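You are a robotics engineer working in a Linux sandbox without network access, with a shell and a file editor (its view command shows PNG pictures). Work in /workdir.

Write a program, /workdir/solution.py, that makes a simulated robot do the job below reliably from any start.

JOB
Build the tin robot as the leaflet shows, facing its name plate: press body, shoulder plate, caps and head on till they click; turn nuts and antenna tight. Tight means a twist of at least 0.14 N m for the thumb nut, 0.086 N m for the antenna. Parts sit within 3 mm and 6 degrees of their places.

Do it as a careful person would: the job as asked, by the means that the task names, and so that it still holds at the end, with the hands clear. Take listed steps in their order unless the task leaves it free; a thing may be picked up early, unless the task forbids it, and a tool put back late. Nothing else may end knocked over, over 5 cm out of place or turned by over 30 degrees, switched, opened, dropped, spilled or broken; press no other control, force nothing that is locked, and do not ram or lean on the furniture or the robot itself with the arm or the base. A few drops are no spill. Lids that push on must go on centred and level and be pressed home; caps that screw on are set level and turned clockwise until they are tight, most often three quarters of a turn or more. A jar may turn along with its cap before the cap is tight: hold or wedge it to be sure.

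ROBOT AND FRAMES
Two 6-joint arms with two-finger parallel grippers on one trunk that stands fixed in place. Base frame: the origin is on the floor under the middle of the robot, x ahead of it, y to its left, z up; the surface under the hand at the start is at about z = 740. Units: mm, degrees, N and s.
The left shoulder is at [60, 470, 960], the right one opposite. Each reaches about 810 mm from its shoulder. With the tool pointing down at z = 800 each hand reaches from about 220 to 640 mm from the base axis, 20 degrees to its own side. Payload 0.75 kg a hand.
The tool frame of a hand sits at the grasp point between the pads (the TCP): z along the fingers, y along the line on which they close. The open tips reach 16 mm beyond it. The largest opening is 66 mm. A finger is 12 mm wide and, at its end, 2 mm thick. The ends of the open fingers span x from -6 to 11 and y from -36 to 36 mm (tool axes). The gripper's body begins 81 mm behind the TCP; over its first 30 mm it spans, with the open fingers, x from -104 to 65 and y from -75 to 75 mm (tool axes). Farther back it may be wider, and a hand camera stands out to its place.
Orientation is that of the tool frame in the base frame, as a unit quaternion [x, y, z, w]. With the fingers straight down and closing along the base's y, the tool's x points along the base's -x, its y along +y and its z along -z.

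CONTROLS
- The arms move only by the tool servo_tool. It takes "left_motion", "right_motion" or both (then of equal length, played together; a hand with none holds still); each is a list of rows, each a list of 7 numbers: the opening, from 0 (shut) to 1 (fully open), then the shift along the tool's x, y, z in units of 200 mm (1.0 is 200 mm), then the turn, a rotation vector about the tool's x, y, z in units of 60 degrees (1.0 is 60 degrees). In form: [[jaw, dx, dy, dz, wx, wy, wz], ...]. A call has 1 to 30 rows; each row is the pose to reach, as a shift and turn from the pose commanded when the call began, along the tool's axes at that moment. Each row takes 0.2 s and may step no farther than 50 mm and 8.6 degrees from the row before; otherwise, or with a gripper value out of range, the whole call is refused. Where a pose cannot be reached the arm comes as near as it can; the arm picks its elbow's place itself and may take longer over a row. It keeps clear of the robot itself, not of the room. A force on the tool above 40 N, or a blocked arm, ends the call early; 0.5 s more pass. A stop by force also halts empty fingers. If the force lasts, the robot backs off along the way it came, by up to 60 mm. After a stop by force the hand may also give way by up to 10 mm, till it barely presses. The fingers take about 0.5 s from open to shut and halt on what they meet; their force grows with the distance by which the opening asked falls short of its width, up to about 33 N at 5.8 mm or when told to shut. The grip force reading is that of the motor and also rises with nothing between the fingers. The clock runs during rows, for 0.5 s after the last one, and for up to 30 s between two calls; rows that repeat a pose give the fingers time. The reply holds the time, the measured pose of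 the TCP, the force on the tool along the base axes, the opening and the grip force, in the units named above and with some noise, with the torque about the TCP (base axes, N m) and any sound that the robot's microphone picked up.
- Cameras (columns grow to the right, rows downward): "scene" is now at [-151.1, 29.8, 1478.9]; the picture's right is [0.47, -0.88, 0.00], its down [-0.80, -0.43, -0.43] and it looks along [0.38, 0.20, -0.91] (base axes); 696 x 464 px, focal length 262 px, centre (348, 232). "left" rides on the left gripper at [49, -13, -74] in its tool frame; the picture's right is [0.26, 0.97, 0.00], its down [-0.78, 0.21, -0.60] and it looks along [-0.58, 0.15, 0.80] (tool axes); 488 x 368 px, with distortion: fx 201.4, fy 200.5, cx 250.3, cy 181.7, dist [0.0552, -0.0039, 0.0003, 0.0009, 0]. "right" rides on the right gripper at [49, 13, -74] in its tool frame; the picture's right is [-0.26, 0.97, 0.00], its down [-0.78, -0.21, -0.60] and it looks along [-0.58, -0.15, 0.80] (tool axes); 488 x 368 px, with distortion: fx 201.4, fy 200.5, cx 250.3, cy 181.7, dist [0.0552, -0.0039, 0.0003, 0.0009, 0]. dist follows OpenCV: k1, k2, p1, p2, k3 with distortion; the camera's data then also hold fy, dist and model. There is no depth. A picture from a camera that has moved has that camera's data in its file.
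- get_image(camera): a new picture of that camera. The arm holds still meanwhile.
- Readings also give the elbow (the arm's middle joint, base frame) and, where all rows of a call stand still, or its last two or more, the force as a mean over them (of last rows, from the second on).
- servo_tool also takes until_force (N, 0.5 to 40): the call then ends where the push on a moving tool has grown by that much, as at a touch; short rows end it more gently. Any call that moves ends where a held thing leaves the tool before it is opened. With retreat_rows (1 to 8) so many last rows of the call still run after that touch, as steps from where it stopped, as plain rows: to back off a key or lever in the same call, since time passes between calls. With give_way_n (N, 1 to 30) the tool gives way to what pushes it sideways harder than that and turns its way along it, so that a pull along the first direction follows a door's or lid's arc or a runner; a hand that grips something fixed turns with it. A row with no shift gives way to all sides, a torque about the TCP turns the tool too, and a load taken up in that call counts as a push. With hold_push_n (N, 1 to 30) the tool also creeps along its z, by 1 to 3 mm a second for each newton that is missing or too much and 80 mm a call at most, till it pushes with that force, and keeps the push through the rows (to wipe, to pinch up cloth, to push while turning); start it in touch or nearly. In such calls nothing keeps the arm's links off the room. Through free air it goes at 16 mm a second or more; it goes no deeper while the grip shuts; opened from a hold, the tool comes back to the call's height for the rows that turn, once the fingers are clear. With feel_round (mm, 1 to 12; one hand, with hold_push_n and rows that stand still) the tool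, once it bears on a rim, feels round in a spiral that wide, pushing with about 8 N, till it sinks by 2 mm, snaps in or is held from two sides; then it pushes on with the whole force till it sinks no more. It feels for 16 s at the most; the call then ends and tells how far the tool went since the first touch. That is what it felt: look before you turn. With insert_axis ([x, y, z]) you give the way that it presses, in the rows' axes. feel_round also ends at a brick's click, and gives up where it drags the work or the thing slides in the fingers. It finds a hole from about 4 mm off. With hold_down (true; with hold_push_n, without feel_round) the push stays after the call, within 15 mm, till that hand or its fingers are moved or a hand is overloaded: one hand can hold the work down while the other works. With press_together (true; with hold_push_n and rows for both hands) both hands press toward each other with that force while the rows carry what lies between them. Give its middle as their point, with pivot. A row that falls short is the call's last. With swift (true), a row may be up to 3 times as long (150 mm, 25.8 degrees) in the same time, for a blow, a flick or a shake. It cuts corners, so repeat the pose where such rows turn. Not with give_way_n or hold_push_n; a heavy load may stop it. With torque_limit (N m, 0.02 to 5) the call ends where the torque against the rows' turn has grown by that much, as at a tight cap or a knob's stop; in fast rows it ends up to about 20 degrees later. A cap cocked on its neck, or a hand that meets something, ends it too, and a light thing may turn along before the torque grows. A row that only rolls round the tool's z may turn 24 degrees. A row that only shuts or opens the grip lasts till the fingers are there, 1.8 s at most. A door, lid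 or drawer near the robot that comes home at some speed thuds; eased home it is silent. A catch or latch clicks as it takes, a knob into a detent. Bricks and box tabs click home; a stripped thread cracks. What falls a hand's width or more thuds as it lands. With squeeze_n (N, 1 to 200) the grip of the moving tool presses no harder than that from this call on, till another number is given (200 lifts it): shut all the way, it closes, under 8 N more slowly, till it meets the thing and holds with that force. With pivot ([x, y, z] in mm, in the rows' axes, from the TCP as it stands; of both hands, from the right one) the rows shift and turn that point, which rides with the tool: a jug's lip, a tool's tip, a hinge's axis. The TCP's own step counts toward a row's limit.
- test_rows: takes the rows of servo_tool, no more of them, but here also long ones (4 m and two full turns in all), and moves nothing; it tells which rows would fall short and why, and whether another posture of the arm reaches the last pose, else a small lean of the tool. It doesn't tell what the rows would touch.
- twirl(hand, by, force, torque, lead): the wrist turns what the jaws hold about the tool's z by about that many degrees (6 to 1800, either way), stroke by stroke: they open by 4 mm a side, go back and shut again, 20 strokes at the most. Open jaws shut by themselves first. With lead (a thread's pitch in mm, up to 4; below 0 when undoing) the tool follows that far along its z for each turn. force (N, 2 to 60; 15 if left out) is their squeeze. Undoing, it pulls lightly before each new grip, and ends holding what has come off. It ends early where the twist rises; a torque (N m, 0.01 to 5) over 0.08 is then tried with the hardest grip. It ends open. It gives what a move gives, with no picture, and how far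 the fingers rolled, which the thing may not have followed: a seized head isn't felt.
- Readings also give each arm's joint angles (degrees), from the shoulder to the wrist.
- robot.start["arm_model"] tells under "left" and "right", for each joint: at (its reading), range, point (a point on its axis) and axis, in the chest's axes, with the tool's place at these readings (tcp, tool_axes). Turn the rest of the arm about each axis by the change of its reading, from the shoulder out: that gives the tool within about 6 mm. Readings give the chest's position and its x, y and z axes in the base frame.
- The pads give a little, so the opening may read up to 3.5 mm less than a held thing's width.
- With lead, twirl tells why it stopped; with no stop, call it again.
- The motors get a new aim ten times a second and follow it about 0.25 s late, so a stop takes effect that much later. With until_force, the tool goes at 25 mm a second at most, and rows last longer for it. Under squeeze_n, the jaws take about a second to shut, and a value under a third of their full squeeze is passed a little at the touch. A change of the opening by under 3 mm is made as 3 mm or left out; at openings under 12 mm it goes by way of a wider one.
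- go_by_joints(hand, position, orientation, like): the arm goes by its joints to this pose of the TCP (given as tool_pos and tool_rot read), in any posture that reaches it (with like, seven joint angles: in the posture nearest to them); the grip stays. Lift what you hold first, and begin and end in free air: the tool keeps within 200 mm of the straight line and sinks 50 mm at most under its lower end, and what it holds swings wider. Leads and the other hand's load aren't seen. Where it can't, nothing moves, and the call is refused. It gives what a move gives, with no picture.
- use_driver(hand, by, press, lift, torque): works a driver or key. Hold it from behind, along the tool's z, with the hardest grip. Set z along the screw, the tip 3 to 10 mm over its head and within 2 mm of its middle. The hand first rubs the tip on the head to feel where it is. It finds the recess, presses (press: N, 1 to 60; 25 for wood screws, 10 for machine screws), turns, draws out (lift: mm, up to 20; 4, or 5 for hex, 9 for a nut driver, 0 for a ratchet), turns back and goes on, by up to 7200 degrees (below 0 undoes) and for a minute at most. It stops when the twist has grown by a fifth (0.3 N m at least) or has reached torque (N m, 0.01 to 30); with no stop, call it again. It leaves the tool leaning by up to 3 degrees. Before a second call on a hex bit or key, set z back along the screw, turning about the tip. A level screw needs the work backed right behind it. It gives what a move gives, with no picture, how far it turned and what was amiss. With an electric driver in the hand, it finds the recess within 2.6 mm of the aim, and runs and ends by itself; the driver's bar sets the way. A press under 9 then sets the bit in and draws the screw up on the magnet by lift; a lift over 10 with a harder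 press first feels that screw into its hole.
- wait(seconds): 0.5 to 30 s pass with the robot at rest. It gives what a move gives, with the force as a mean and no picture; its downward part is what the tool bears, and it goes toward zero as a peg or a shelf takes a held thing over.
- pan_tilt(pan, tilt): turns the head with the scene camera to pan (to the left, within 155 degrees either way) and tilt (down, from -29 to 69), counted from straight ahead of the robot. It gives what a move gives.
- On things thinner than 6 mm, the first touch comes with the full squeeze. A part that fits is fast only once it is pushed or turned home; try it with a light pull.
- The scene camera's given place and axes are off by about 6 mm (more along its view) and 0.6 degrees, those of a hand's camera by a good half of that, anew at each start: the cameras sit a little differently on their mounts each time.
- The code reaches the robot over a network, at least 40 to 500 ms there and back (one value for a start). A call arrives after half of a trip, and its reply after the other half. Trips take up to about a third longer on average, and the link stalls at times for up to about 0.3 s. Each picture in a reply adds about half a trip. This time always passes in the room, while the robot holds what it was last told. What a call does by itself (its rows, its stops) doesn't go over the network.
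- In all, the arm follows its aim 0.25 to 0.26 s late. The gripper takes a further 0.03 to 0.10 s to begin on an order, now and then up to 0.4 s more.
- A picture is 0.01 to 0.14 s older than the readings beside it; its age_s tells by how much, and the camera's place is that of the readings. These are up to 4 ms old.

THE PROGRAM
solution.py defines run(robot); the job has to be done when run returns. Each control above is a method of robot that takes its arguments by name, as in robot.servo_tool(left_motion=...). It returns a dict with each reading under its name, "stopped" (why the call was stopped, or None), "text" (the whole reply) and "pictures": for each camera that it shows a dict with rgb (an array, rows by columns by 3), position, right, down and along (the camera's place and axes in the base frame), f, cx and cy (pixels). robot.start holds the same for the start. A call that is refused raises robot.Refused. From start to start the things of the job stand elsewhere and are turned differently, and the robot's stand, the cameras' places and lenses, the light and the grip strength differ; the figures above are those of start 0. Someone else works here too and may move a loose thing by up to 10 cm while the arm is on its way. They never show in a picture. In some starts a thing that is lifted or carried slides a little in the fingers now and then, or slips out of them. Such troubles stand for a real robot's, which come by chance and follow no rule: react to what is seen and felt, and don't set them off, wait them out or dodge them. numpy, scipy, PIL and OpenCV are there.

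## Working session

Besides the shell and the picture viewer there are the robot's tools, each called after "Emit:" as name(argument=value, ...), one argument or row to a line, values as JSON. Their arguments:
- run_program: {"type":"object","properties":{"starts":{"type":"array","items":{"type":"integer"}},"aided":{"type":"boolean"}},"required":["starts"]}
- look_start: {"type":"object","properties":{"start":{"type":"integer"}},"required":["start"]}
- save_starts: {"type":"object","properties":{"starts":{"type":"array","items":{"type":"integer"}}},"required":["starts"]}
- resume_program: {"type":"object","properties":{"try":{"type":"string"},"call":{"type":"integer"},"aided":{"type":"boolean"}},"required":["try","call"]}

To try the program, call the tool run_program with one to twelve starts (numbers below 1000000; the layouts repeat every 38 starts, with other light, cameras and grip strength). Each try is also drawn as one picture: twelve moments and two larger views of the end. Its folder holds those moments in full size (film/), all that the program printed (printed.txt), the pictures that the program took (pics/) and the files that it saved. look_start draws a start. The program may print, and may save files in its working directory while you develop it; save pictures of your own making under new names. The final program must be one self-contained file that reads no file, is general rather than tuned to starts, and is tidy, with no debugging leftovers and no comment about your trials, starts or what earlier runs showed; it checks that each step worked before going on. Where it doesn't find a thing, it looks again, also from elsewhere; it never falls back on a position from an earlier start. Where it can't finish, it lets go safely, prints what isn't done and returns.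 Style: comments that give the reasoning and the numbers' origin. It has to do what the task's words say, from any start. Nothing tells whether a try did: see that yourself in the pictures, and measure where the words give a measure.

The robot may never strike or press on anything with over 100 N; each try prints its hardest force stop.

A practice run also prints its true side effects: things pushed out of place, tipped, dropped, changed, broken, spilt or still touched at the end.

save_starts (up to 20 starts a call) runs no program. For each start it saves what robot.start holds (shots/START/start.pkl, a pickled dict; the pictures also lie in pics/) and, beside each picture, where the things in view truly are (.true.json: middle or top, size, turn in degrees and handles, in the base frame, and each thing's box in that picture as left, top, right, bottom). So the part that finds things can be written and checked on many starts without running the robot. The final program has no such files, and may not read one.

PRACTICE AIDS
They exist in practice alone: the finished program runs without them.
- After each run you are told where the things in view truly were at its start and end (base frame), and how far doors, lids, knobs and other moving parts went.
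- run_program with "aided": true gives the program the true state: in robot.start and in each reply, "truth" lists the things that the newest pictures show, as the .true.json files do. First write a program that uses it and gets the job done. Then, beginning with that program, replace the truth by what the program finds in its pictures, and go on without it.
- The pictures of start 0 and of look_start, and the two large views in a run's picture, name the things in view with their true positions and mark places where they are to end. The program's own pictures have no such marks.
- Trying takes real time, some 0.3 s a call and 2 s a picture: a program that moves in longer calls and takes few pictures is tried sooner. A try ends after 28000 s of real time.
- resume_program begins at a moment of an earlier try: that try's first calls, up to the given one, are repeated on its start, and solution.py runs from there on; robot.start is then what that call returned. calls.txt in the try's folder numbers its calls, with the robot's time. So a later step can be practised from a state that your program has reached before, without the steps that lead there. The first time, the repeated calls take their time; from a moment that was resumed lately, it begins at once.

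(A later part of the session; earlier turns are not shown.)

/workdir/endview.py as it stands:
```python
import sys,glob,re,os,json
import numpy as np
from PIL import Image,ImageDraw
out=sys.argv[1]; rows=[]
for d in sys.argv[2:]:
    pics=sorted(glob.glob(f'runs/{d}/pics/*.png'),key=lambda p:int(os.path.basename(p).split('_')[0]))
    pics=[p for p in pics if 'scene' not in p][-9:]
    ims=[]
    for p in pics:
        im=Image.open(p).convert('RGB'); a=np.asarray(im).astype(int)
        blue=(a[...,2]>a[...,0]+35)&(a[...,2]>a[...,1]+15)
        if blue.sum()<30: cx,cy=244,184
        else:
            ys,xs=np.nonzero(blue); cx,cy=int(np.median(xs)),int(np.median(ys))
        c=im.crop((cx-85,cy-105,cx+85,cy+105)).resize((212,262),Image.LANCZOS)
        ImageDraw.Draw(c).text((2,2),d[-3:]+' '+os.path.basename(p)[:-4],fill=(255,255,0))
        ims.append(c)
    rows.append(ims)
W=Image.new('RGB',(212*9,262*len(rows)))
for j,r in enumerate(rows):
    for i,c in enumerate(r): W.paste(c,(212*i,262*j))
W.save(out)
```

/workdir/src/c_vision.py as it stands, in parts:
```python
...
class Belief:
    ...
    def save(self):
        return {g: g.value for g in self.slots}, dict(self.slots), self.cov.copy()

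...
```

View /workdir/ev081.png

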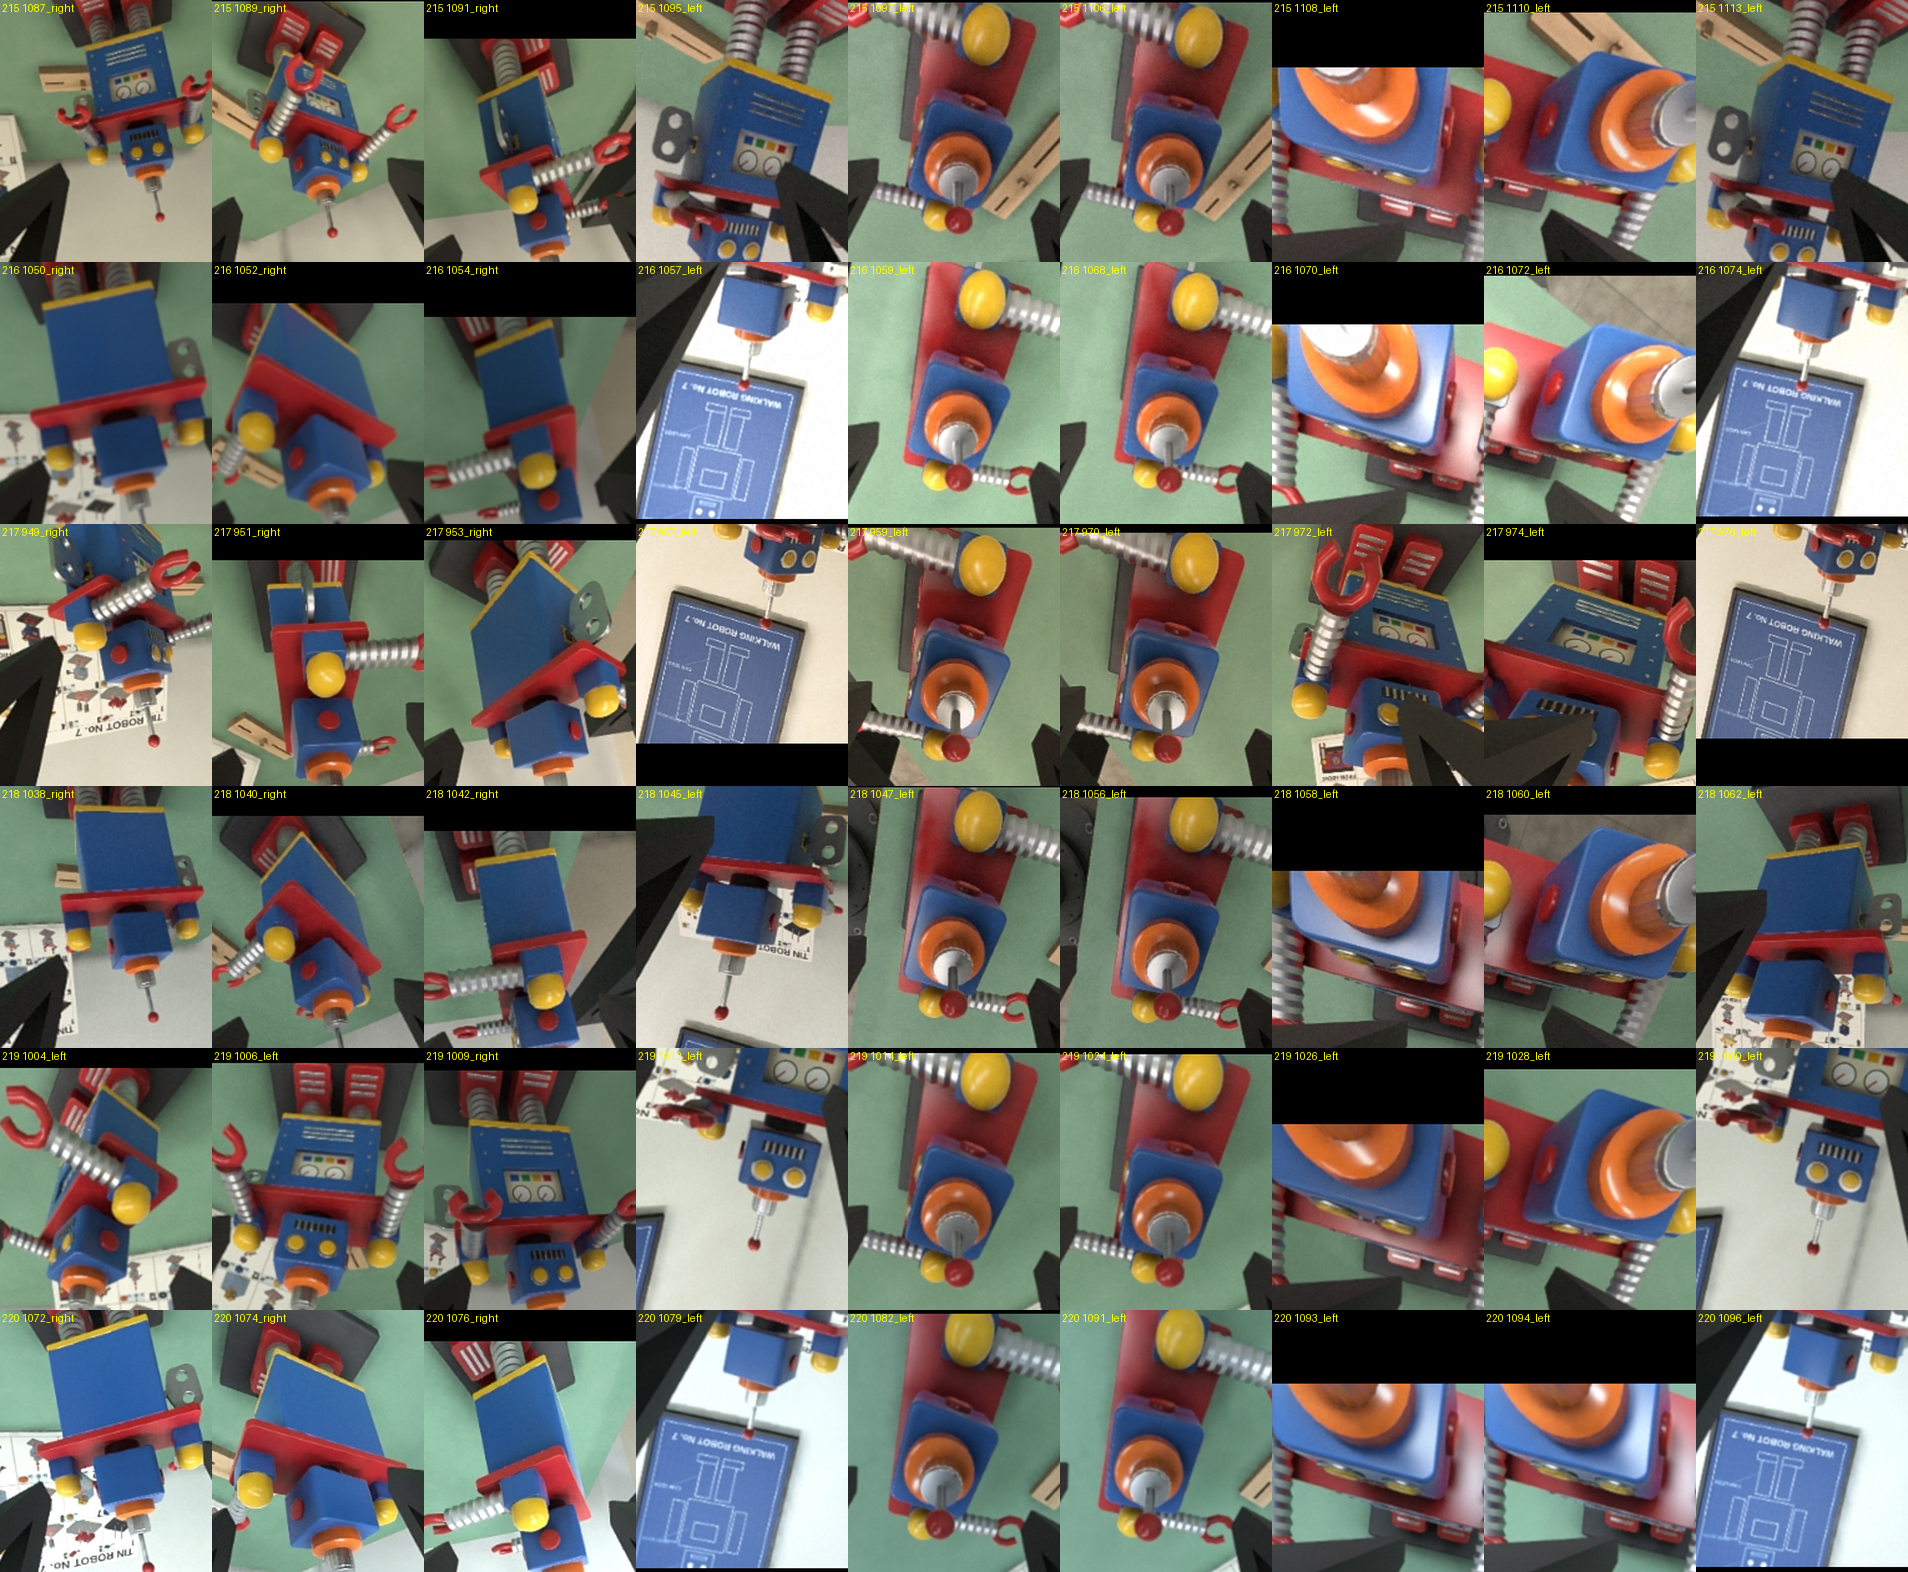

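Emit:
run_program(
  starts=[221,222,223,224,225,226,227,228],
)

```text
start 221: the program ran to its end; ended at 2390 s after 1334 calls; force stops 0; side effects: none; picture: runs/082_start221/film.png
truly, at the start (base frame, mm): robot stand middle [474.0, 35.0, 790.0], turned -90.0 degrees; robot foot middle [383.0, 474.0, 748.0], turned 87.0 degrees; robot leg middle [373.0, 153.0, 763.0], turned 40.0 degrees; robot foot middle [592.0, 130.0, 748.0], turned -103.0 degrees; robot leg middle [521.0, 436.0, 763.0], turned -71.0 degrees; hip plate middle [308.0, 295.0, 745.0], turned -8.0 degrees; spring motor middle [388.0, 357.0, 757.0], turned -98.0 degrees; chest panel middle [587.0, 337.0, 761.0], turned -85.0 degrees; winding key middle [594.0, 264.0, 763.0], turned -85.0 degrees; robot arm middle [394.0, -212.0, 748.0], turned 96.0 degrees; robot arm middle [456.0, -318.0, 748.0], turned 43.0 degrees; neck ring middle [430.0, 202.0, 745.0], turned -153.0 degrees; crown disc middle [538.0, -190.0, 745.0], turned -27.0 degrees; thumb nut middle [572.0, -27.0, 747.0], turned -102.0 degrees; thumb nut middle [468.0, 142.0, 747.0], turned 138.0 degrees; robot body middle [351.0, 3.0, 768.0], turned -155.0 degrees
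truly, at the end (base frame, mm): robot stand middle [406.0, 186.0, 790.0], turned -66.0 degrees; robot foot middle [392.0, 203.0, 764.0], turned -66.0 degrees; robot leg middle [403.0, 208.0, 795.0], turned -51.0 degrees; robot foot middle [410.0, 163.0, 764.0], turned -66.0 degrees; robot leg middle [420.0, 168.0, 795.0], turned 179.0 degrees; hip plate middle [412.0, 188.0, 823.0], turned -66.0 degrees; chest panel middle [392.0, 180.0, 869.0], turned -66.0 degrees; winding key middle [430.0, 157.0, 869.0], turned -67.0 degrees; robot arm middle [360.0, 222.0, 909.0], turned -66.0 degrees; robot arm middle [401.0, 128.0, 909.0], turned -67.0 degrees; neck ring middle [412.0, 188.0, 906.0], turned 137.0 degrees; crown disc middle [411.0, 188.0, 955.0], turned 10.0 degrees; robot body middle [412.0, 188.0, 859.0], turned -66.0 degrees; shoulder plate middle [412.0, 188.0, 907.0], turned 114.0 degrees; shoulder cap middle [391.0, 235.0, 925.0], turned -180.0 degrees; shoulder cap middle [432.0, 142.0, 925.0], turned 107.0 degrees
Trouble: the nut is not where it was.
Trouble: the nut does not get tight.
Trouble: the nut has fallen off.
Trouble: the nut does not take the thread.
Trouble: the left arm was stopped: stopped in row 7 (left hand): the held thing left the tool; the commanded pose is now the measured one.
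The robot is built.

start 222: the program ran to its end; ended at 2432 s after 1229 calls; force stops 0; side effects: none; picture: runs/082_start222/film.png
truly, at the start (base frame, mm): robot stand middle [418.0, 217.0, 790.0], turned 179.0 degrees; robot foot middle [542.0, 83.0, 748.0], turned 66.0 degrees; robot leg middle [403.0, 373.0, 763.0], turned 2.0 degrees; robot foot middle [461.0, 361.0, 748.0], turned 38.0 degrees; robot leg middle [604.0, 302.0, 763.0], turned -13.0 degrees; hip plate middle [286.0, 295.0, 745.0], turned 130.0 degrees; spring motor middle [336.0, 470.0, 757.0], turned -13.0 degrees; chest panel middle [547.0, 334.0, 761.0], turned -99.0 degrees; winding key middle [535.0, 261.0, 763.0], turned -99.0 degrees; robot arm middle [351.0, 90.0, 748.0], turned 165.0 degrees; robot arm middle [321.0, -8.0, 748.0], turned 85.0 degrees; neck ring middle [561.0, 161.0, 745.0], turned 172.0 degrees; crown disc middle [407.0, -86.0, 745.0], turned -15.0 degrees; thumb nut middle [570.0, -46.0, 747.0], turned -120.0 degrees; thumb nut middle [467.0, 120.0, 747.0], turned -68.0 degrees; robot body middle [482.0, 472.0, 768.0], turned 80.0 degrees
truly, at the end (base frame, mm): robot stand middle [418.0, 223.0, 790.0], turned 179.0 degrees; robot foot middle [396.0, 229.0, 764.0], turned 180.0 degrees; robot leg middle [440.0, 217.0, 795.0], turned 67.0 degrees; robot foot middle [440.0, 228.0, 764.0], turned 179.0 degrees; robot leg middle [396.0, 217.0, 795.0], turned -79.0 degrees; hip plate middle [418.0, 217.0, 823.0], turned 179.0 degrees; chest panel middle [418.0, 239.0, 869.0], turned 179.0 degrees; winding key middle [382.0, 215.0, 869.0], turned 179.0 degrees; robot arm middle [469.0, 249.0, 909.0], turned 179.0 degrees; robot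 arm middle [367.0, 251.0, 909.0], turned -1.0 degrees; neck ring middle [418.0, 217.0, 906.0], turned -12.0 degrees; crown disc middle [418.0, 217.0, 954.0], turned -12.0 degrees; robot body middle [418.0, 217.0, 859.0], turned 179.0 degrees; shoulder plate middle [418.0, 217.0, 907.0], turned 179.0 degrees; shoulder cap middle [367.0, 218.0, 925.0], turned -114.0 degrees; shoulder cap middle [469.0, 216.0, 925.0], turned -119.0 degrees
Trouble: the foot is not where it was.
Trouble: the right arm was stopped: stopped in row 3 (right hand): the held thing left the tool; the commanded pose is now the measured one.
Trouble: the left arm was stopped: stopped in row 4 (left hand): the held thing left the tool; the commanded pose is now the measured one.
Trouble: the fingers met something on the way to the arm.
Trouble: the fingers shut to 0.0 mm on the arm.
Trouble: the arm is not where it was.
Trouble: no hand can get at the arm.
Trouble: the arm is not seen in the fingers.
Trouble: the arm is not where it was.
The robot is built.

start 223: the program ran to its end; ended at 1625 s after 952 calls; force stops 0; side effects: none; picture: runs/082_start223/film.png
truly, at the start (base frame, mm): robot stand middle [509.0, 145.0, 790.0], turned -4.0 degrees; robot foot middle [379.0, 315.0, 748.0], turned -50.0 degrees; robot leg middle [560.0, -3.0, 763.0], turned -44.0 degrees; robot foot middle [289.0, 184.0, 748.0], turned -62.0 degrees; robot leg middle [409.0, 55.0, 763.0], turned 31.0 degrees; hip plate middle [352.0, 444.0, 745.0], turned -115.0 degrees; spring motor middle [414.0, 560.0, 757.0], turned -50.0 degrees; chest panel middle [485.0, 440.0, 761.0], turned -101.0 degrees; winding key middle [470.0, 367.0, 763.0], turned -101.0 degrees; robot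 arm middle [392.0, -303.0, 748.0], turned 158.0 degrees; robot arm middle [278.0, -94.0, 748.0], turned 171.0 degrees; neck ring middle [451.0, 261.0, 745.0], turned 23.0 degrees; crown disc middle [287.0, 72.0, 745.0], turned 120.0 degrees; thumb nut middle [250.0, 369.0, 747.0], turned -1.0 degrees; thumb nut middle [312.0, -18.0, 747.0], turned 116.0 degrees; robot body middle [592.0, 530.0, 768.0], turned -42.0 degrees
truly, at the end (base frame, mm): robot stand middle [420.0, 191.0, 790.0], turned -2.0 degrees; robot foot middle [398.0, 186.0, 764.0], turned -3.0 degrees; robot leg middle [442.0, 195.0, 795.0], turned 75.0 degrees; robot foot middle [442.0, 184.0, 764.0], turned -2.0 degrees; robot leg middle [398.0, 197.0, 795.0], turned 111.0 degrees; hip plate middle [420.0, 197.0, 823.0], turned 176.0 degrees; chest panel middle [419.0, 176.0, 869.0], turned -4.0 degrees; winding key middle [456.0, 199.0, 869.0], turned -4.0 degrees; robot arm middle [469.0, 160.0, 909.0], turned -4.0 degrees; robot arm middle [367.0, 166.0, 909.0], turned -4.0 degrees; neck ring middle [420.0, 196.0, 906.0], turned -44.0 degrees; crown disc middle [420.0, 196.0, 954.0], turned 122.0 degrees; robot body middle [420.0, 197.0, 859.0], turned -4.0 degrees; shoulder plate middle [420.0, 197.0, 907.0], turned -4.0 degrees; shoulder cap middle [471.0, 193.0, 925.0], turned 130.0 degrees; shoulder cap middle [369.0, 200.0, 925.0], turned 29.0 degrees
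The key could not be set quite in its place.
The key could not be set quite in its place.
The robot is built.

start 224: the program ran to its end; ended at 1754 s after 999 calls; force stops 0; side effects: none; picture: runs/082_start224/film.png
truly, at the start (base frame, mm): robot stand middle [512.0, 15.0, 790.0], turned 106.0 degrees; robot foot middle [294.0, -22.0, 748.0], turned -124.0 degrees; robot leg middle [395.0, 56.0, 763.0], turned 69.0 degrees; robot foot middle [423.0, 431.0, 748.0], turned 78.0 degrees; robot leg middle [586.0, 148.0, 763.0], turned 146.0 degrees; hip plate middle [322.0, 186.0, 745.0], turned 15.0 degrees; spring motor middle [369.0, 362.0, 757.0], turned -103.0 degrees; chest panel middle [605.0, 318.0, 761.0], turned -85.0 degrees; winding key middle [611.0, 244.0, 763.0], turned -85.0 degrees; robot arm middle [439.0, -165.0, 748.0], turned -90.0 degrees; robot arm middle [292.0, -237.0, 748.0], turned 19.0 degrees; neck ring middle [536.0, -229.0, 745.0], turned 143.0 degrees; crown disc middle [255.0, -339.0, 745.0], turned 60.0 degrees; thumb nut middle [372.0, 263.0, 747.0], turned -170.0 degrees; thumb nut middle [325.0, 261.0, 747.0], turned -122.0 degrees; robot body middle [468.0, 188.0, 768.0], turned -77.0 degrees
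truly, at the end (base frame, mm): robot stand middle [441.0, 146.0, 790.0], turned 95.0 degrees; robot foot middle [445.0, 168.0, 764.0], turned 95.0 degrees; robot leg middle [437.0, 124.0, 795.0], turned -17.0 degrees; robot foot middle [448.0, 125.0, 764.0], turned 95.0 degrees; robot leg middle [433.0, 168.0, 795.0], turned 82.0 degrees; hip plate middle [435.0, 146.0, 823.0], turned -85.0 degrees; winding key middle [426.0, 199.0, 862.0], turned 91.0 degrees; robot arm middle [473.0, 98.0, 909.0], turned 96.0 degrees; robot arm middle [464.0, 199.0, 909.0], turned 94.0 degrees; neck ring middle [435.0, 145.0, 906.0], turned 149.0 degrees; crown disc middle [435.0, 146.0, 954.0], turned 68.0 degrees; robot body middle [435.0, 146.0, 859.0], turned 95.0 degrees; shoulder plate middle [435.0, 146.0, 907.0], turned 95.0 degrees; shoulder cap middle [440.0, 95.0, 925.0], turned 85.0 degrees; shoulder cap middle [430.0, 196.0, 925.0], turned 45.0 degrees; robot head middle [435.0, 146.0, 939.0], turned 96.0 degrees
The key is not clearly seen in its place, but it is nowhere else.
The key could not be set quite in its place.
The robot is built.

start 225: the program ran to its end; ended at 1637 s after 998 calls; force stops 0; side effects: none; picture: runs/082_start225/film.png
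truly, at the start (base frame, mm): robot stand middle [464.0, 150.0, 790.0], turned -90.0 degrees; robot foot middle [439.0, 296.0, 748.0], turned 33.0 degrees; robot leg middle [470.0, -54.0, 763.0], turned -127.0 degrees; robot foot middle [508.0, 569.0, 748.0], turned 73.0 degrees; robot leg middle [274.0, 422.0, 763.0], turned -110.0 degrees; hip plate middle [337.0, 300.0, 745.0], turned -88.0 degrees; spring motor middle [584.0, 433.0, 757.0], turned 102.0 degrees; chest panel middle [509.0, 482.0, 761.0], turned -91.0 degrees; winding key middle [507.0, 408.0, 763.0], turned -91.0 degrees; robot arm middle [256.0, -262.0, 748.0], turned 36.0 degrees; robot arm middle [420.0, -307.0, 748.0], turned -14.0 degrees; neck ring middle [337.0, 11.0, 745.0], turned -90.0 degrees; crown disc middle [589.0, 135.0, 745.0], turned 62.0 degrees; thumb nut middle [390.0, 42.0, 747.0], turned 77.0 degrees; thumb nut middle [655.0, 413.0, 747.0], turned -171.0 degrees; robot body middle [576.0, 259.0, 768.0], turned 40.0 degrees
truly, at the end (base frame, mm): robot stand middle [400.0, 222.0, 790.0], turned -61.0 degrees; robot foot middle [384.0, 238.0, 764.0], turned -62.0 degrees; robot leg middle [416.0, 205.0, 795.0], turned -130.0 degrees; robot foot middle [406.0, 200.0, 764.0], turned -61.0 degrees; robot leg middle [395.0, 244.0, 795.0], turned 174.0 degrees; hip plate middle [405.0, 225.0, 823.0], turned -61.0 degrees; chest panel middle [386.0, 215.0, 869.0], turned -61.0 degrees; winding key middle [426.0, 195.0, 869.0], turned -61.0 degrees; robot arm middle [351.0, 254.0, 909.0], turned -62.0 degrees; robot arm middle [400.0, 164.0, 909.0], turned -62.0 degrees; neck ring middle [405.0, 224.0, 906.0], turned -120.0 degrees; crown disc middle [406.0, 225.0, 955.0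], turned 18.0 degrees; robot body middle [405.0, 225.0, 859.0], turned -61.0 degrees; shoulder plate middle [405.0, 225.0, 907.0], turned 119.0 degrees; shoulder cap middle [430.0, 180.0, 925.0], turned 149.0 degrees; shoulder cap middle [381.0, 269.0, 925.0], turned 165.0 degrees
Trouble: the left arm was stopped: stopped in row 7 (left hand): the held thing left the tool; the commanded pose is now the measured one.
Trouble: the fingers shut to 0.0 mm on the motor.
Trouble: the right arm was stopped: stopped in row 4 (right hand): the held thing left the tool; the commanded pose is now the measured one.
The robot is built.

start 226: the program ran to its end; ended at 1866 s after 963 calls; force stops 0; side effects: none; picture: runs/082_start226/film.png
truly, at the start (base frame, mm): robot stand middle [462.0, 215.0, 790.0], turned 62.0 degrees; robot foot middle [280.0, 366.0, 748.0], turned 151.0 degrees; robot leg middle [340.0, 14.0, 763.0], turned -98.0 degrees; robot foot middle [740.0, 418.0, 748.0], turned 8.0 degrees; robot leg middle [372.0, 332.0, 763.0], turned 70.0 degrees; hip plate middle [319.0, 168.0, 745.0], turned -175.0 degrees; spring motor middle [424.0, 469.0, 757.0], turned -19.0 degrees; chest panel middle [578.0, 337.0, 761.0], turned -82.0 degrees; winding key middle [589.0, 264.0, 763.0], turned -82.0 degrees; robot arm middle [385.0, -109.0, 748.0], turned 44.0 degrees; robot arm middle [336.0, -250.0, 748.0], turned -62.0 degrees; neck ring middle [340.0, 81.0, 745.0], turned 60.0 degrees; crown disc middle [532.0, -56.0, 745.0], turned -139.0 degrees; thumb nut middle [566.0, 422.0, 747.0], turned -145.0 degrees; thumb nut middle [594.0, 173.0, 747.0], turned 66.0 degrees; robot body middle [512.0, 592.0, 768.0], turned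 89.0 degrees
truly, at the end (base frame, mm): robot stand middle [413.0, 220.0, 790.0], turned 44.0 degrees; robot foot middle [401.0, 201.0, 764.0], turned 44.0 degrees; robot leg middle [425.0, 239.0, 795.0], turned -143.0 degrees; robot foot middle [432.0, 231.0, 764.0], turned 44.0 degrees; robot leg middle [393.0, 209.0, 795.0], turned 8.0 degrees; hip plate middle [409.0, 224.0, 823.0], turned -137.0 degrees; winding key middle [433.0, 253.0, 869.0], turned 44.0 degrees; robot arm middle [394.0, 165.0, 909.0], turned 43.0 degrees; robot arm middle [468.0, 234.0, 909.0], turned 43.0 degrees; neck ring middle [409.0, 224.0, 906.0], turned 63.0 degrees; crown disc middle [407.0, 224.0, 954.0], turned -154.0 degrees; robot body middle [409.0, 224.0, 859.0], turned 43.0 degrees; shoulder plate middle [409.0, 224.0, 907.0], turned 43.0 degrees; shoulder cap middle [371.0, 189.0, 925.0], turned -18.0 degrees; shoulder cap middle [446.0, 259.0, 925.0], turned 136.0 degrees; robot head middle [408.0, 224.0, 940.0], turned 45.0 degrees
The key could not be set quite in its place.
The robot is built.

start 227: the program ran to its end; ended at 2196 s after 1088 calls; force stops 0; side effects: none; picture: runs/082_start227/film.png
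truly, at the start (base frame, mm): robot stand middle [461.0, 229.0, 790.0], turned -164.0 degrees; robot foot middle [267.0, 122.0, 748.0], turned 137.0 degrees; robot leg middle [371.0, 443.0, 763.0], turned -91.0 degrees; robot foot middle [484.0, 564.0, 748.0], turned -7.0 degrees; robot leg middle [349.0, 266.0, 763.0], turned 73.0 degrees; hip plate middle [304.0, 452.0, 745.0], turned 79.0 degrees; spring motor middle [310.0, 319.0, 757.0], turned -92.0 degrees; chest panel middle [457.0, 465.0, 761.0], turned -85.0 degrees; winding key middle [463.0, 391.0, 763.0], turned -85.0 degrees; robot arm middle [522.0, -147.0, 748.0], turned -133.0 degrees; robot arm middle [516.0, -257.0, 748.0], turned -11.0 degrees; neck ring middle [423.0, -194.0, 745.0], turned 96.0 degrees; crown disc middle [622.0, -55.0, 745.0], turned -161.0 degrees; thumb nut middle [462.0, 31.0, 747.0], turned 113.0 degrees; thumb nut middle [435.0, 99.0, 747.0], turned 48.0 degrees; robot body middle [521.0, 664.0, 768.0], turned -17.0 degrees
truly, at the end (base frame, mm): robot stand middle [457.0, 231.0, 790.0], turned -162.0 degrees; robot foot middle [476.0, 243.0, 764.0], turned -162.0 degrees; robot leg middle [479.0, 233.0, 795.0], turned -60.0 degrees; robot foot middle [434.0, 230.0, 764.0], turned -162.0 degrees; robot leg middle [438.0, 219.0, 795.0], turned -12.0 degrees; hip plate middle [459.0, 225.0, 823.0], turned 17.0 degrees; chest panel middle [453.0, 246.0, 869.0], turned -162.0 degrees; winding key middle [426.0, 210.0, 869.0], turned -162.0 degrees; robot arm middle [497.0, 272.0, 909.0], turned -162.0 degrees; robot arm middle [400.0, 242.0, 909.0], turned -163.0 degrees; neck ring middle [459.0, 225.0, 906.0], turned 98.0 degrees; crown disc middle [458.0, 225.0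, 954.0], turned 102.0 degrees; robot body middle [459.0, 225.0, 859.0], turned -162.0 degrees; shoulder plate middle [459.0, 225.0, 907.0], turned -162.0 degrees; shoulder cap middle [410.0, 210.0, 925.0], turned 14.0 degrees; shoulder cap middle [507.0, 241.0, 925.0], turned -68.0 degrees
Trouble: the fingers shut to 0.0 mm on the hip.
Trouble: the hip is not where it was.
Trouble: the key is not seen in the fingers.
Trouble: the key is not seen in the fingers.
Trouble: the key is not seen in the fingers.
Trouble: the key is not seen in the fingers.
Trouble: the key is not seen in the fingers.
The robot is built.

start 228: the program ran to its end; ended at 2059 s after 1263 calls; force stops 0; side effects: none; picture: runs/082_start228/film.png
truly, at the start (base frame, mm): robot stand middle [496.0, 127.0, 790.0], turned 49.0 degrees; robot foot middle [300.0, 320.0, 748.0], turned -51.0 degrees; robot leg middle [343.0, 3.0, 763.0], turned -14.0 degrees; robot foot middle [555.0, 260.0, 748.0], turned -166.0 degrees; robot leg middle [470.0, 261.0, 763.0], turned 135.0 degrees; hip plate middle [373.0, 565.0, 745.0], turned 111.0 degrees; spring motor middle [377.0, 466.0, 757.0], turned 111.0 degrees; chest panel middle [578.0, 450.0, 761.0], turned -87.0 degrees; winding key middle [582.0, 376.0, 763.0], turned -87.0 degrees; robot arm middle [412.0, -134.0, 748.0], turned 71.0 degrees; robot arm middle [283.0, -153.0, 748.0], turned 163.0 degrees; neck ring middle [313.0, -52.0, 745.0], turned -49.0 degrees; crown disc middle [562.0, -118.0, 745.0], turned 82.0 degrees; thumb nut middle [534.0, 606.0, 747.0], turned 100.0 degrees; robot body middle [456.0, 381.0, 768.0], turned 177.0 degrees; shoulder plate middle [337.0, 145.0, 758.0], turned 123.0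 degrees
truly, at the end (base frame, mm): robot stand middle [435.0, 202.0, 790.0], turned 82.0 degrees; robot foot middle [436.0, 179.0, 764.0], turned 82.0 degrees; robot leg middle [432.0, 224.0, 795.0], turned -53.0 degrees; robot foot middle [443.0, 223.0, 764.0], turned 82.0 degrees; robot leg middle [425.0, 181.0, 795.0], turned 61.0 degrees; hip plate middle [429.0, 203.0, 823.0], turned 81.0 degrees; winding key middle [431.0, 240.0, 869.0], turned 80.0 degrees; robot arm middle [469.0, 248.0, 909.0], turned 81.0 degrees; robot arm middle [454.0, 147.0, 909.0], turned 82.0 degrees; neck ring middle [429.0, 203.0, 906.0], turned -87.0 degrees; crown disc middle [429.0, 204.0, 955.0], turned 86.0 degrees; robot body middle [429.0, 203.0, 859.0], turned 81.0 degrees; shoulder plate middle [429.0, 203.0, 907.0], turned -98.0 degrees; shoulder cap middle [436.0, 253.0, 925.0], turned -86.0 degrees; shoulder cap middle [421.0, 153.0, 925.0], turned 115.0 degrees; robot head middle [429.0, 203.0, 940.0], turned 83.0 degrees
Trouble: the left arm was stopped: stopped in row 7 (left hand): the held thing left the tool; the commanded pose is now the measured one.
Trouble: the key stops 35 mm short of its place.
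Trouble: the key stops 35 mm short of its place.
The robot is built.
```

```bash
cd /workdir && python endview.py ev082.png 082_start221 082_start222 082_start223 082_start224 082_start225 082_start226 082_start227 082_start228; ls runs/082_start224/pics | grep png | sort -n | tr '\n' ' ' | cut -c1-6000
```

```text
000_left.png 000_right.png 000_scene.png 007_scene.png 009_left.png 012_left.png 015_left.png 017_left.png 020_left.png 023_left.png 027_right.png 029_right.png 031_right.png 034_right.png 036_right.png 039_right.png 041_right.png 045_left.png 048_left.png 050_left.png 054_left.png 058_right.png 062_left.png 067_left.png 069_left.png 076_left.png 080_left.png 083_left.png 090_left.png 098_left.png 100_left.png 103_left.png 105_left.png 108_left.png 113_right.png 116_right.png 118_right.png 120_scene.png 122_left.png 126_left.png 129_left.png 132_left.png 133_right.png 141_left.png 142_right.png 146_left.png 147_right.png 149_scene.png 153_left.png 158_left.png 161_left.png 165_left.png 166_right.png 172_left.png 173_right.png 177_left.png 178_right.png 180_scene.png 183_left.png 187_left.png 190_left.png 193_left.png 194_right.png 200_left.png 201_right.png 204_left.png 205_right.png 207_scene.png 210_left.png 214_left.png 216_left.png 222_left.png 226_left.png 228_left.png 232_left.png 233_right.png 235_left.png 236_right.png 240_left.png 241_right.png 244_left.png 245_right.png 249_scene.png 252_left.png 256_left.png 258_left.png 262_left.png 263_right.png 267_left.png 268_right.png 271_left.png 272_right.png 274_scene.png 277_left.png 281_left.png 283_left.png 288_left.png 289_right.png 292_left.png 293_right.png 297_left.png 303_left.png 310_left.png 317_left.png 323_left.png 330_left.png 336_left.png 343_left.png 353_left.png 354_scene.png 357_left.png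 361_left.png 363_left.png 366_left.png 367_right.png 371_left.png 372_right.png 376_left.png 383_left.png 389_left.png 396_left.png 402_left.png 408_left.png 415_left.png 421_left.png 431_left.png 432_scene.png 435_left.png 437_left.png 441_left.png 443_left.png 446_left.png 447_right.png 450_left.png 451_right.png 458_left.png 459_right.png 462_scene.png 465_left.png 469_left.png 471_left.png 474_left.png 475_right.png 481_left.png 482_right.png 486_left.png 487_right.png 490_scene.png 493_left.png 497_left.png 500_right.png 502_left.png 505_left.png 506_right.png 512_left.png 513_right.png 516_left.png 517_right.png 520_scene.png 524_left.png 528_left.png 531_right.png 533_left.png 536_left.png 537_right.png 542_left.png 543_right.png 546_left.png 547_right.png 550_scene.png 554_right.png 561_right.png 563_right.png 571_left.png 575_left.png 577_left.png 581_left.png 582_right.png 586_left.png 587_right.png 594_left.png 595_right.png 597_scene.png 601_right.png 605_right.png 607_right.png 614_left.png 618_left.png 620_left.png 623_left.png 624_right.png 629_left.png 630_right.png 633_left.png 634_right.png 636_scene.png 640_right.png 644_right.png 646_right.png 653_left.png 657_left.png 659_left.png 662_left.png 663_right.png 668_left.png 669_right.png 672_left.png 673_right.png 675_scene.png 679_right.png 683_right.png 685_right.png 692_left.png 696_left.png 698_left.png 701_left.png 702_right.png 706_left.png 707_right.png 714_left.png 715_right.png 718_scene.png 722_right.png 726_right.png 728_right.png 735_left.png 739_left.png 741_left.png 744_left.png 745_right.png 749_left.png 750_right.png 759_left.png 760_right.png 762_scene.png 766_right.png 770_right.png 772_right.png 779_left.png 783_left.png 785_left.png 788_left.png 789_right.png 794_left.png 795_right.png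 798_left.png 799_right.png 802_scene.png 806_right.png 810_right.png 812_right.png 819_left.png 823_left.png 825_left.png 830_left.png 832_left.png 836_left.png 838_left.png 841_left.png 842_right.png 847_left.png 848_right.png 855_left.png 856_right.png 858_scene.png 862_right.png 866_right.png 868_right.png 875_left.png 879_left.png 881_left.png 884_left.png 885_right.png 889_left.png 890_right.png 893_left.png 894_right.png 896_scene.png 901_right.png 903_right.png 907_right.png 910_right.png 917_left.png 921_left.png 923_left.png 926_left.png 927_right.png 931_left.png 932_right.png 936_left.png 943_left.png 949_left.png 955_left.png 961_left.png 970_left.png 973_left.png 975_left.png 978_left.png 980_left.png 983_right.png 985_right.png 987_right.png 990_left.png 991_scene.png 994_scene.png 996_left.png 998_left.png 1000_left.png 1002_left.png 1005_left.png 1007_left.png 1009_left.png 1011_left.png 1013_left.png 1015_left.png 1017_left.png 1019_left.png 1021_left.png 1023_left.png 1025_left.png 1028_left.png 1030_left.png 1032_left.png 1035_left.png 1037_left.png 1039_left.png 1048_left.png 1050_left.png 1051_left.png 1053_left.png 
```

View /workdir/ev082.png

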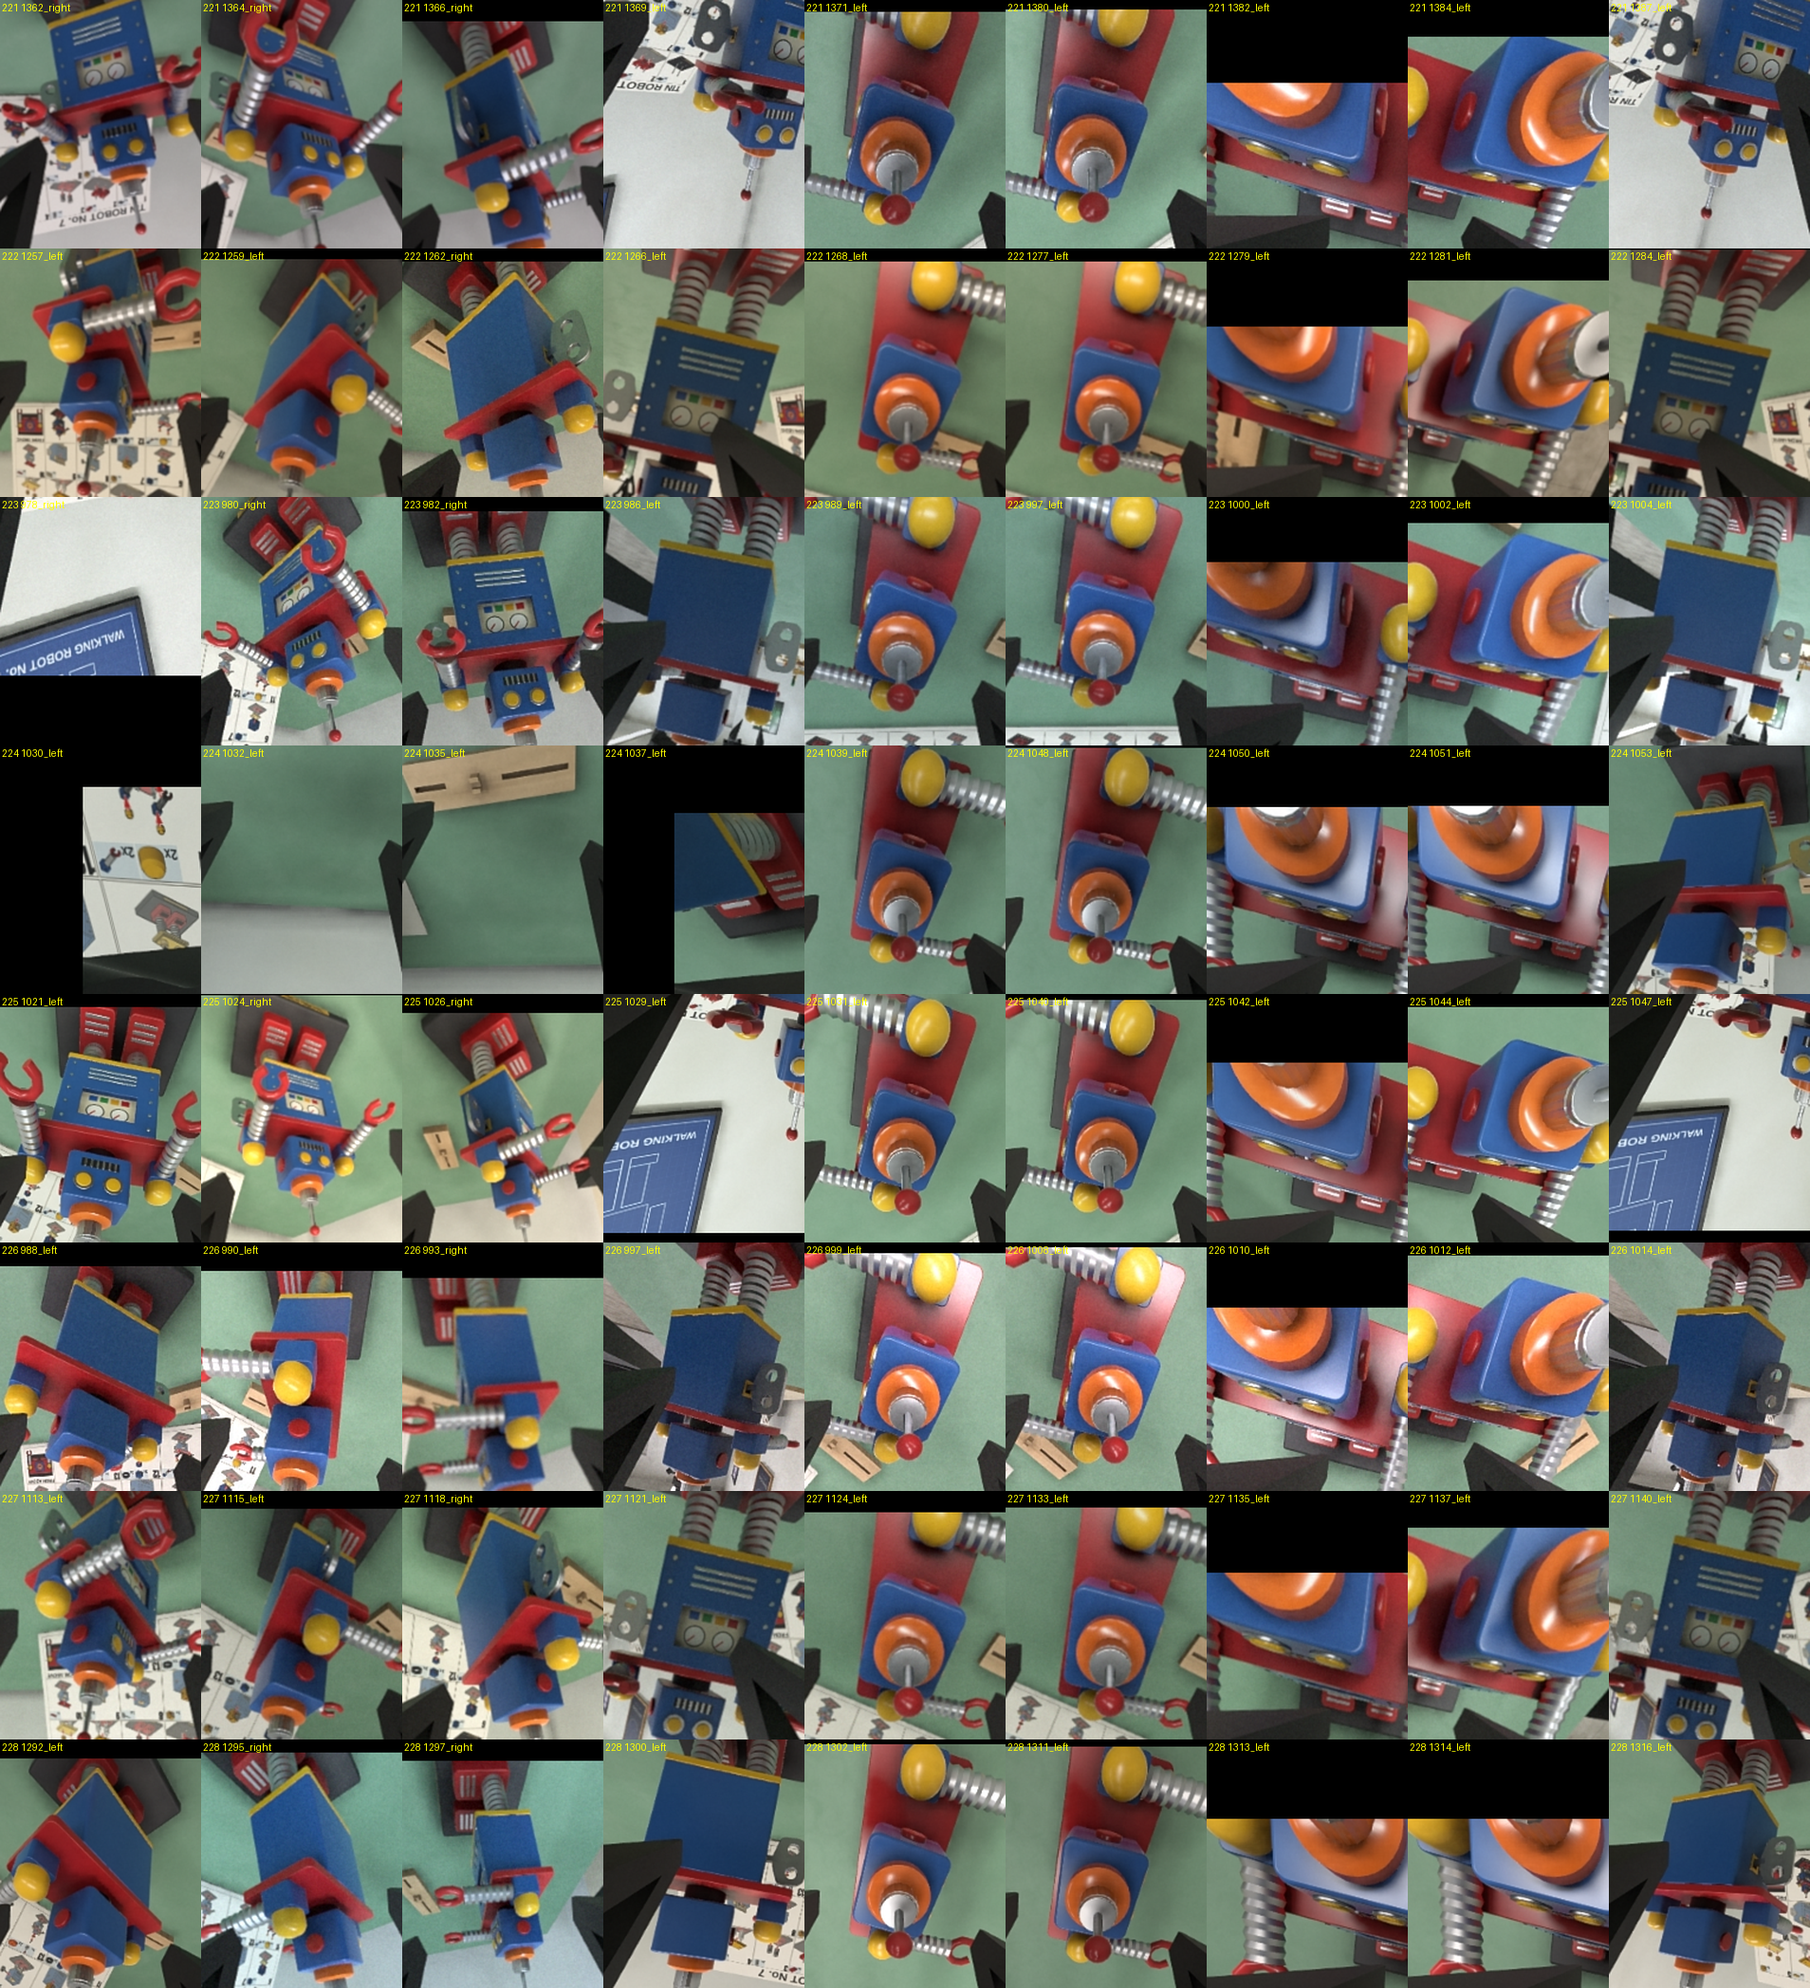

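```bash
cd /workdir && cat > ms.py <<'EOF'
import sys,glob,os
from PIL import Image,ImageDraw
out,d=sys.argv[1:3]; n=int(sys.argv[3]); nums=sys.argv[4:]
pics=[glob.glob(f'runs/{d}/pics/{int(k):03d}_*.png')[0] for k in nums]
w=min(1900//n,600); h=w*368//488
W=Image.new('RGB',(w*n,h*((len(pics)+n-1)//n)))
for i,p in enumerate(pics):
    c=Image.open(p).convert('RGB').resize((w,h),Image.LANCZOS)
    ImageDraw.Draw(c).text((2,2),os.path.basename(p)[:-4],fill=(255,255,0))
    W.paste(c,(w*(i%n),h*(i//n)))
W.save(out)
EOF
python ms.py m1.png 082_start224 5 513 517 516 537 547 587 595 624 634 663 673 715 760 799 856 894 932 973 975 978 980 983 985 990 1053
```

```text
(no output)
```

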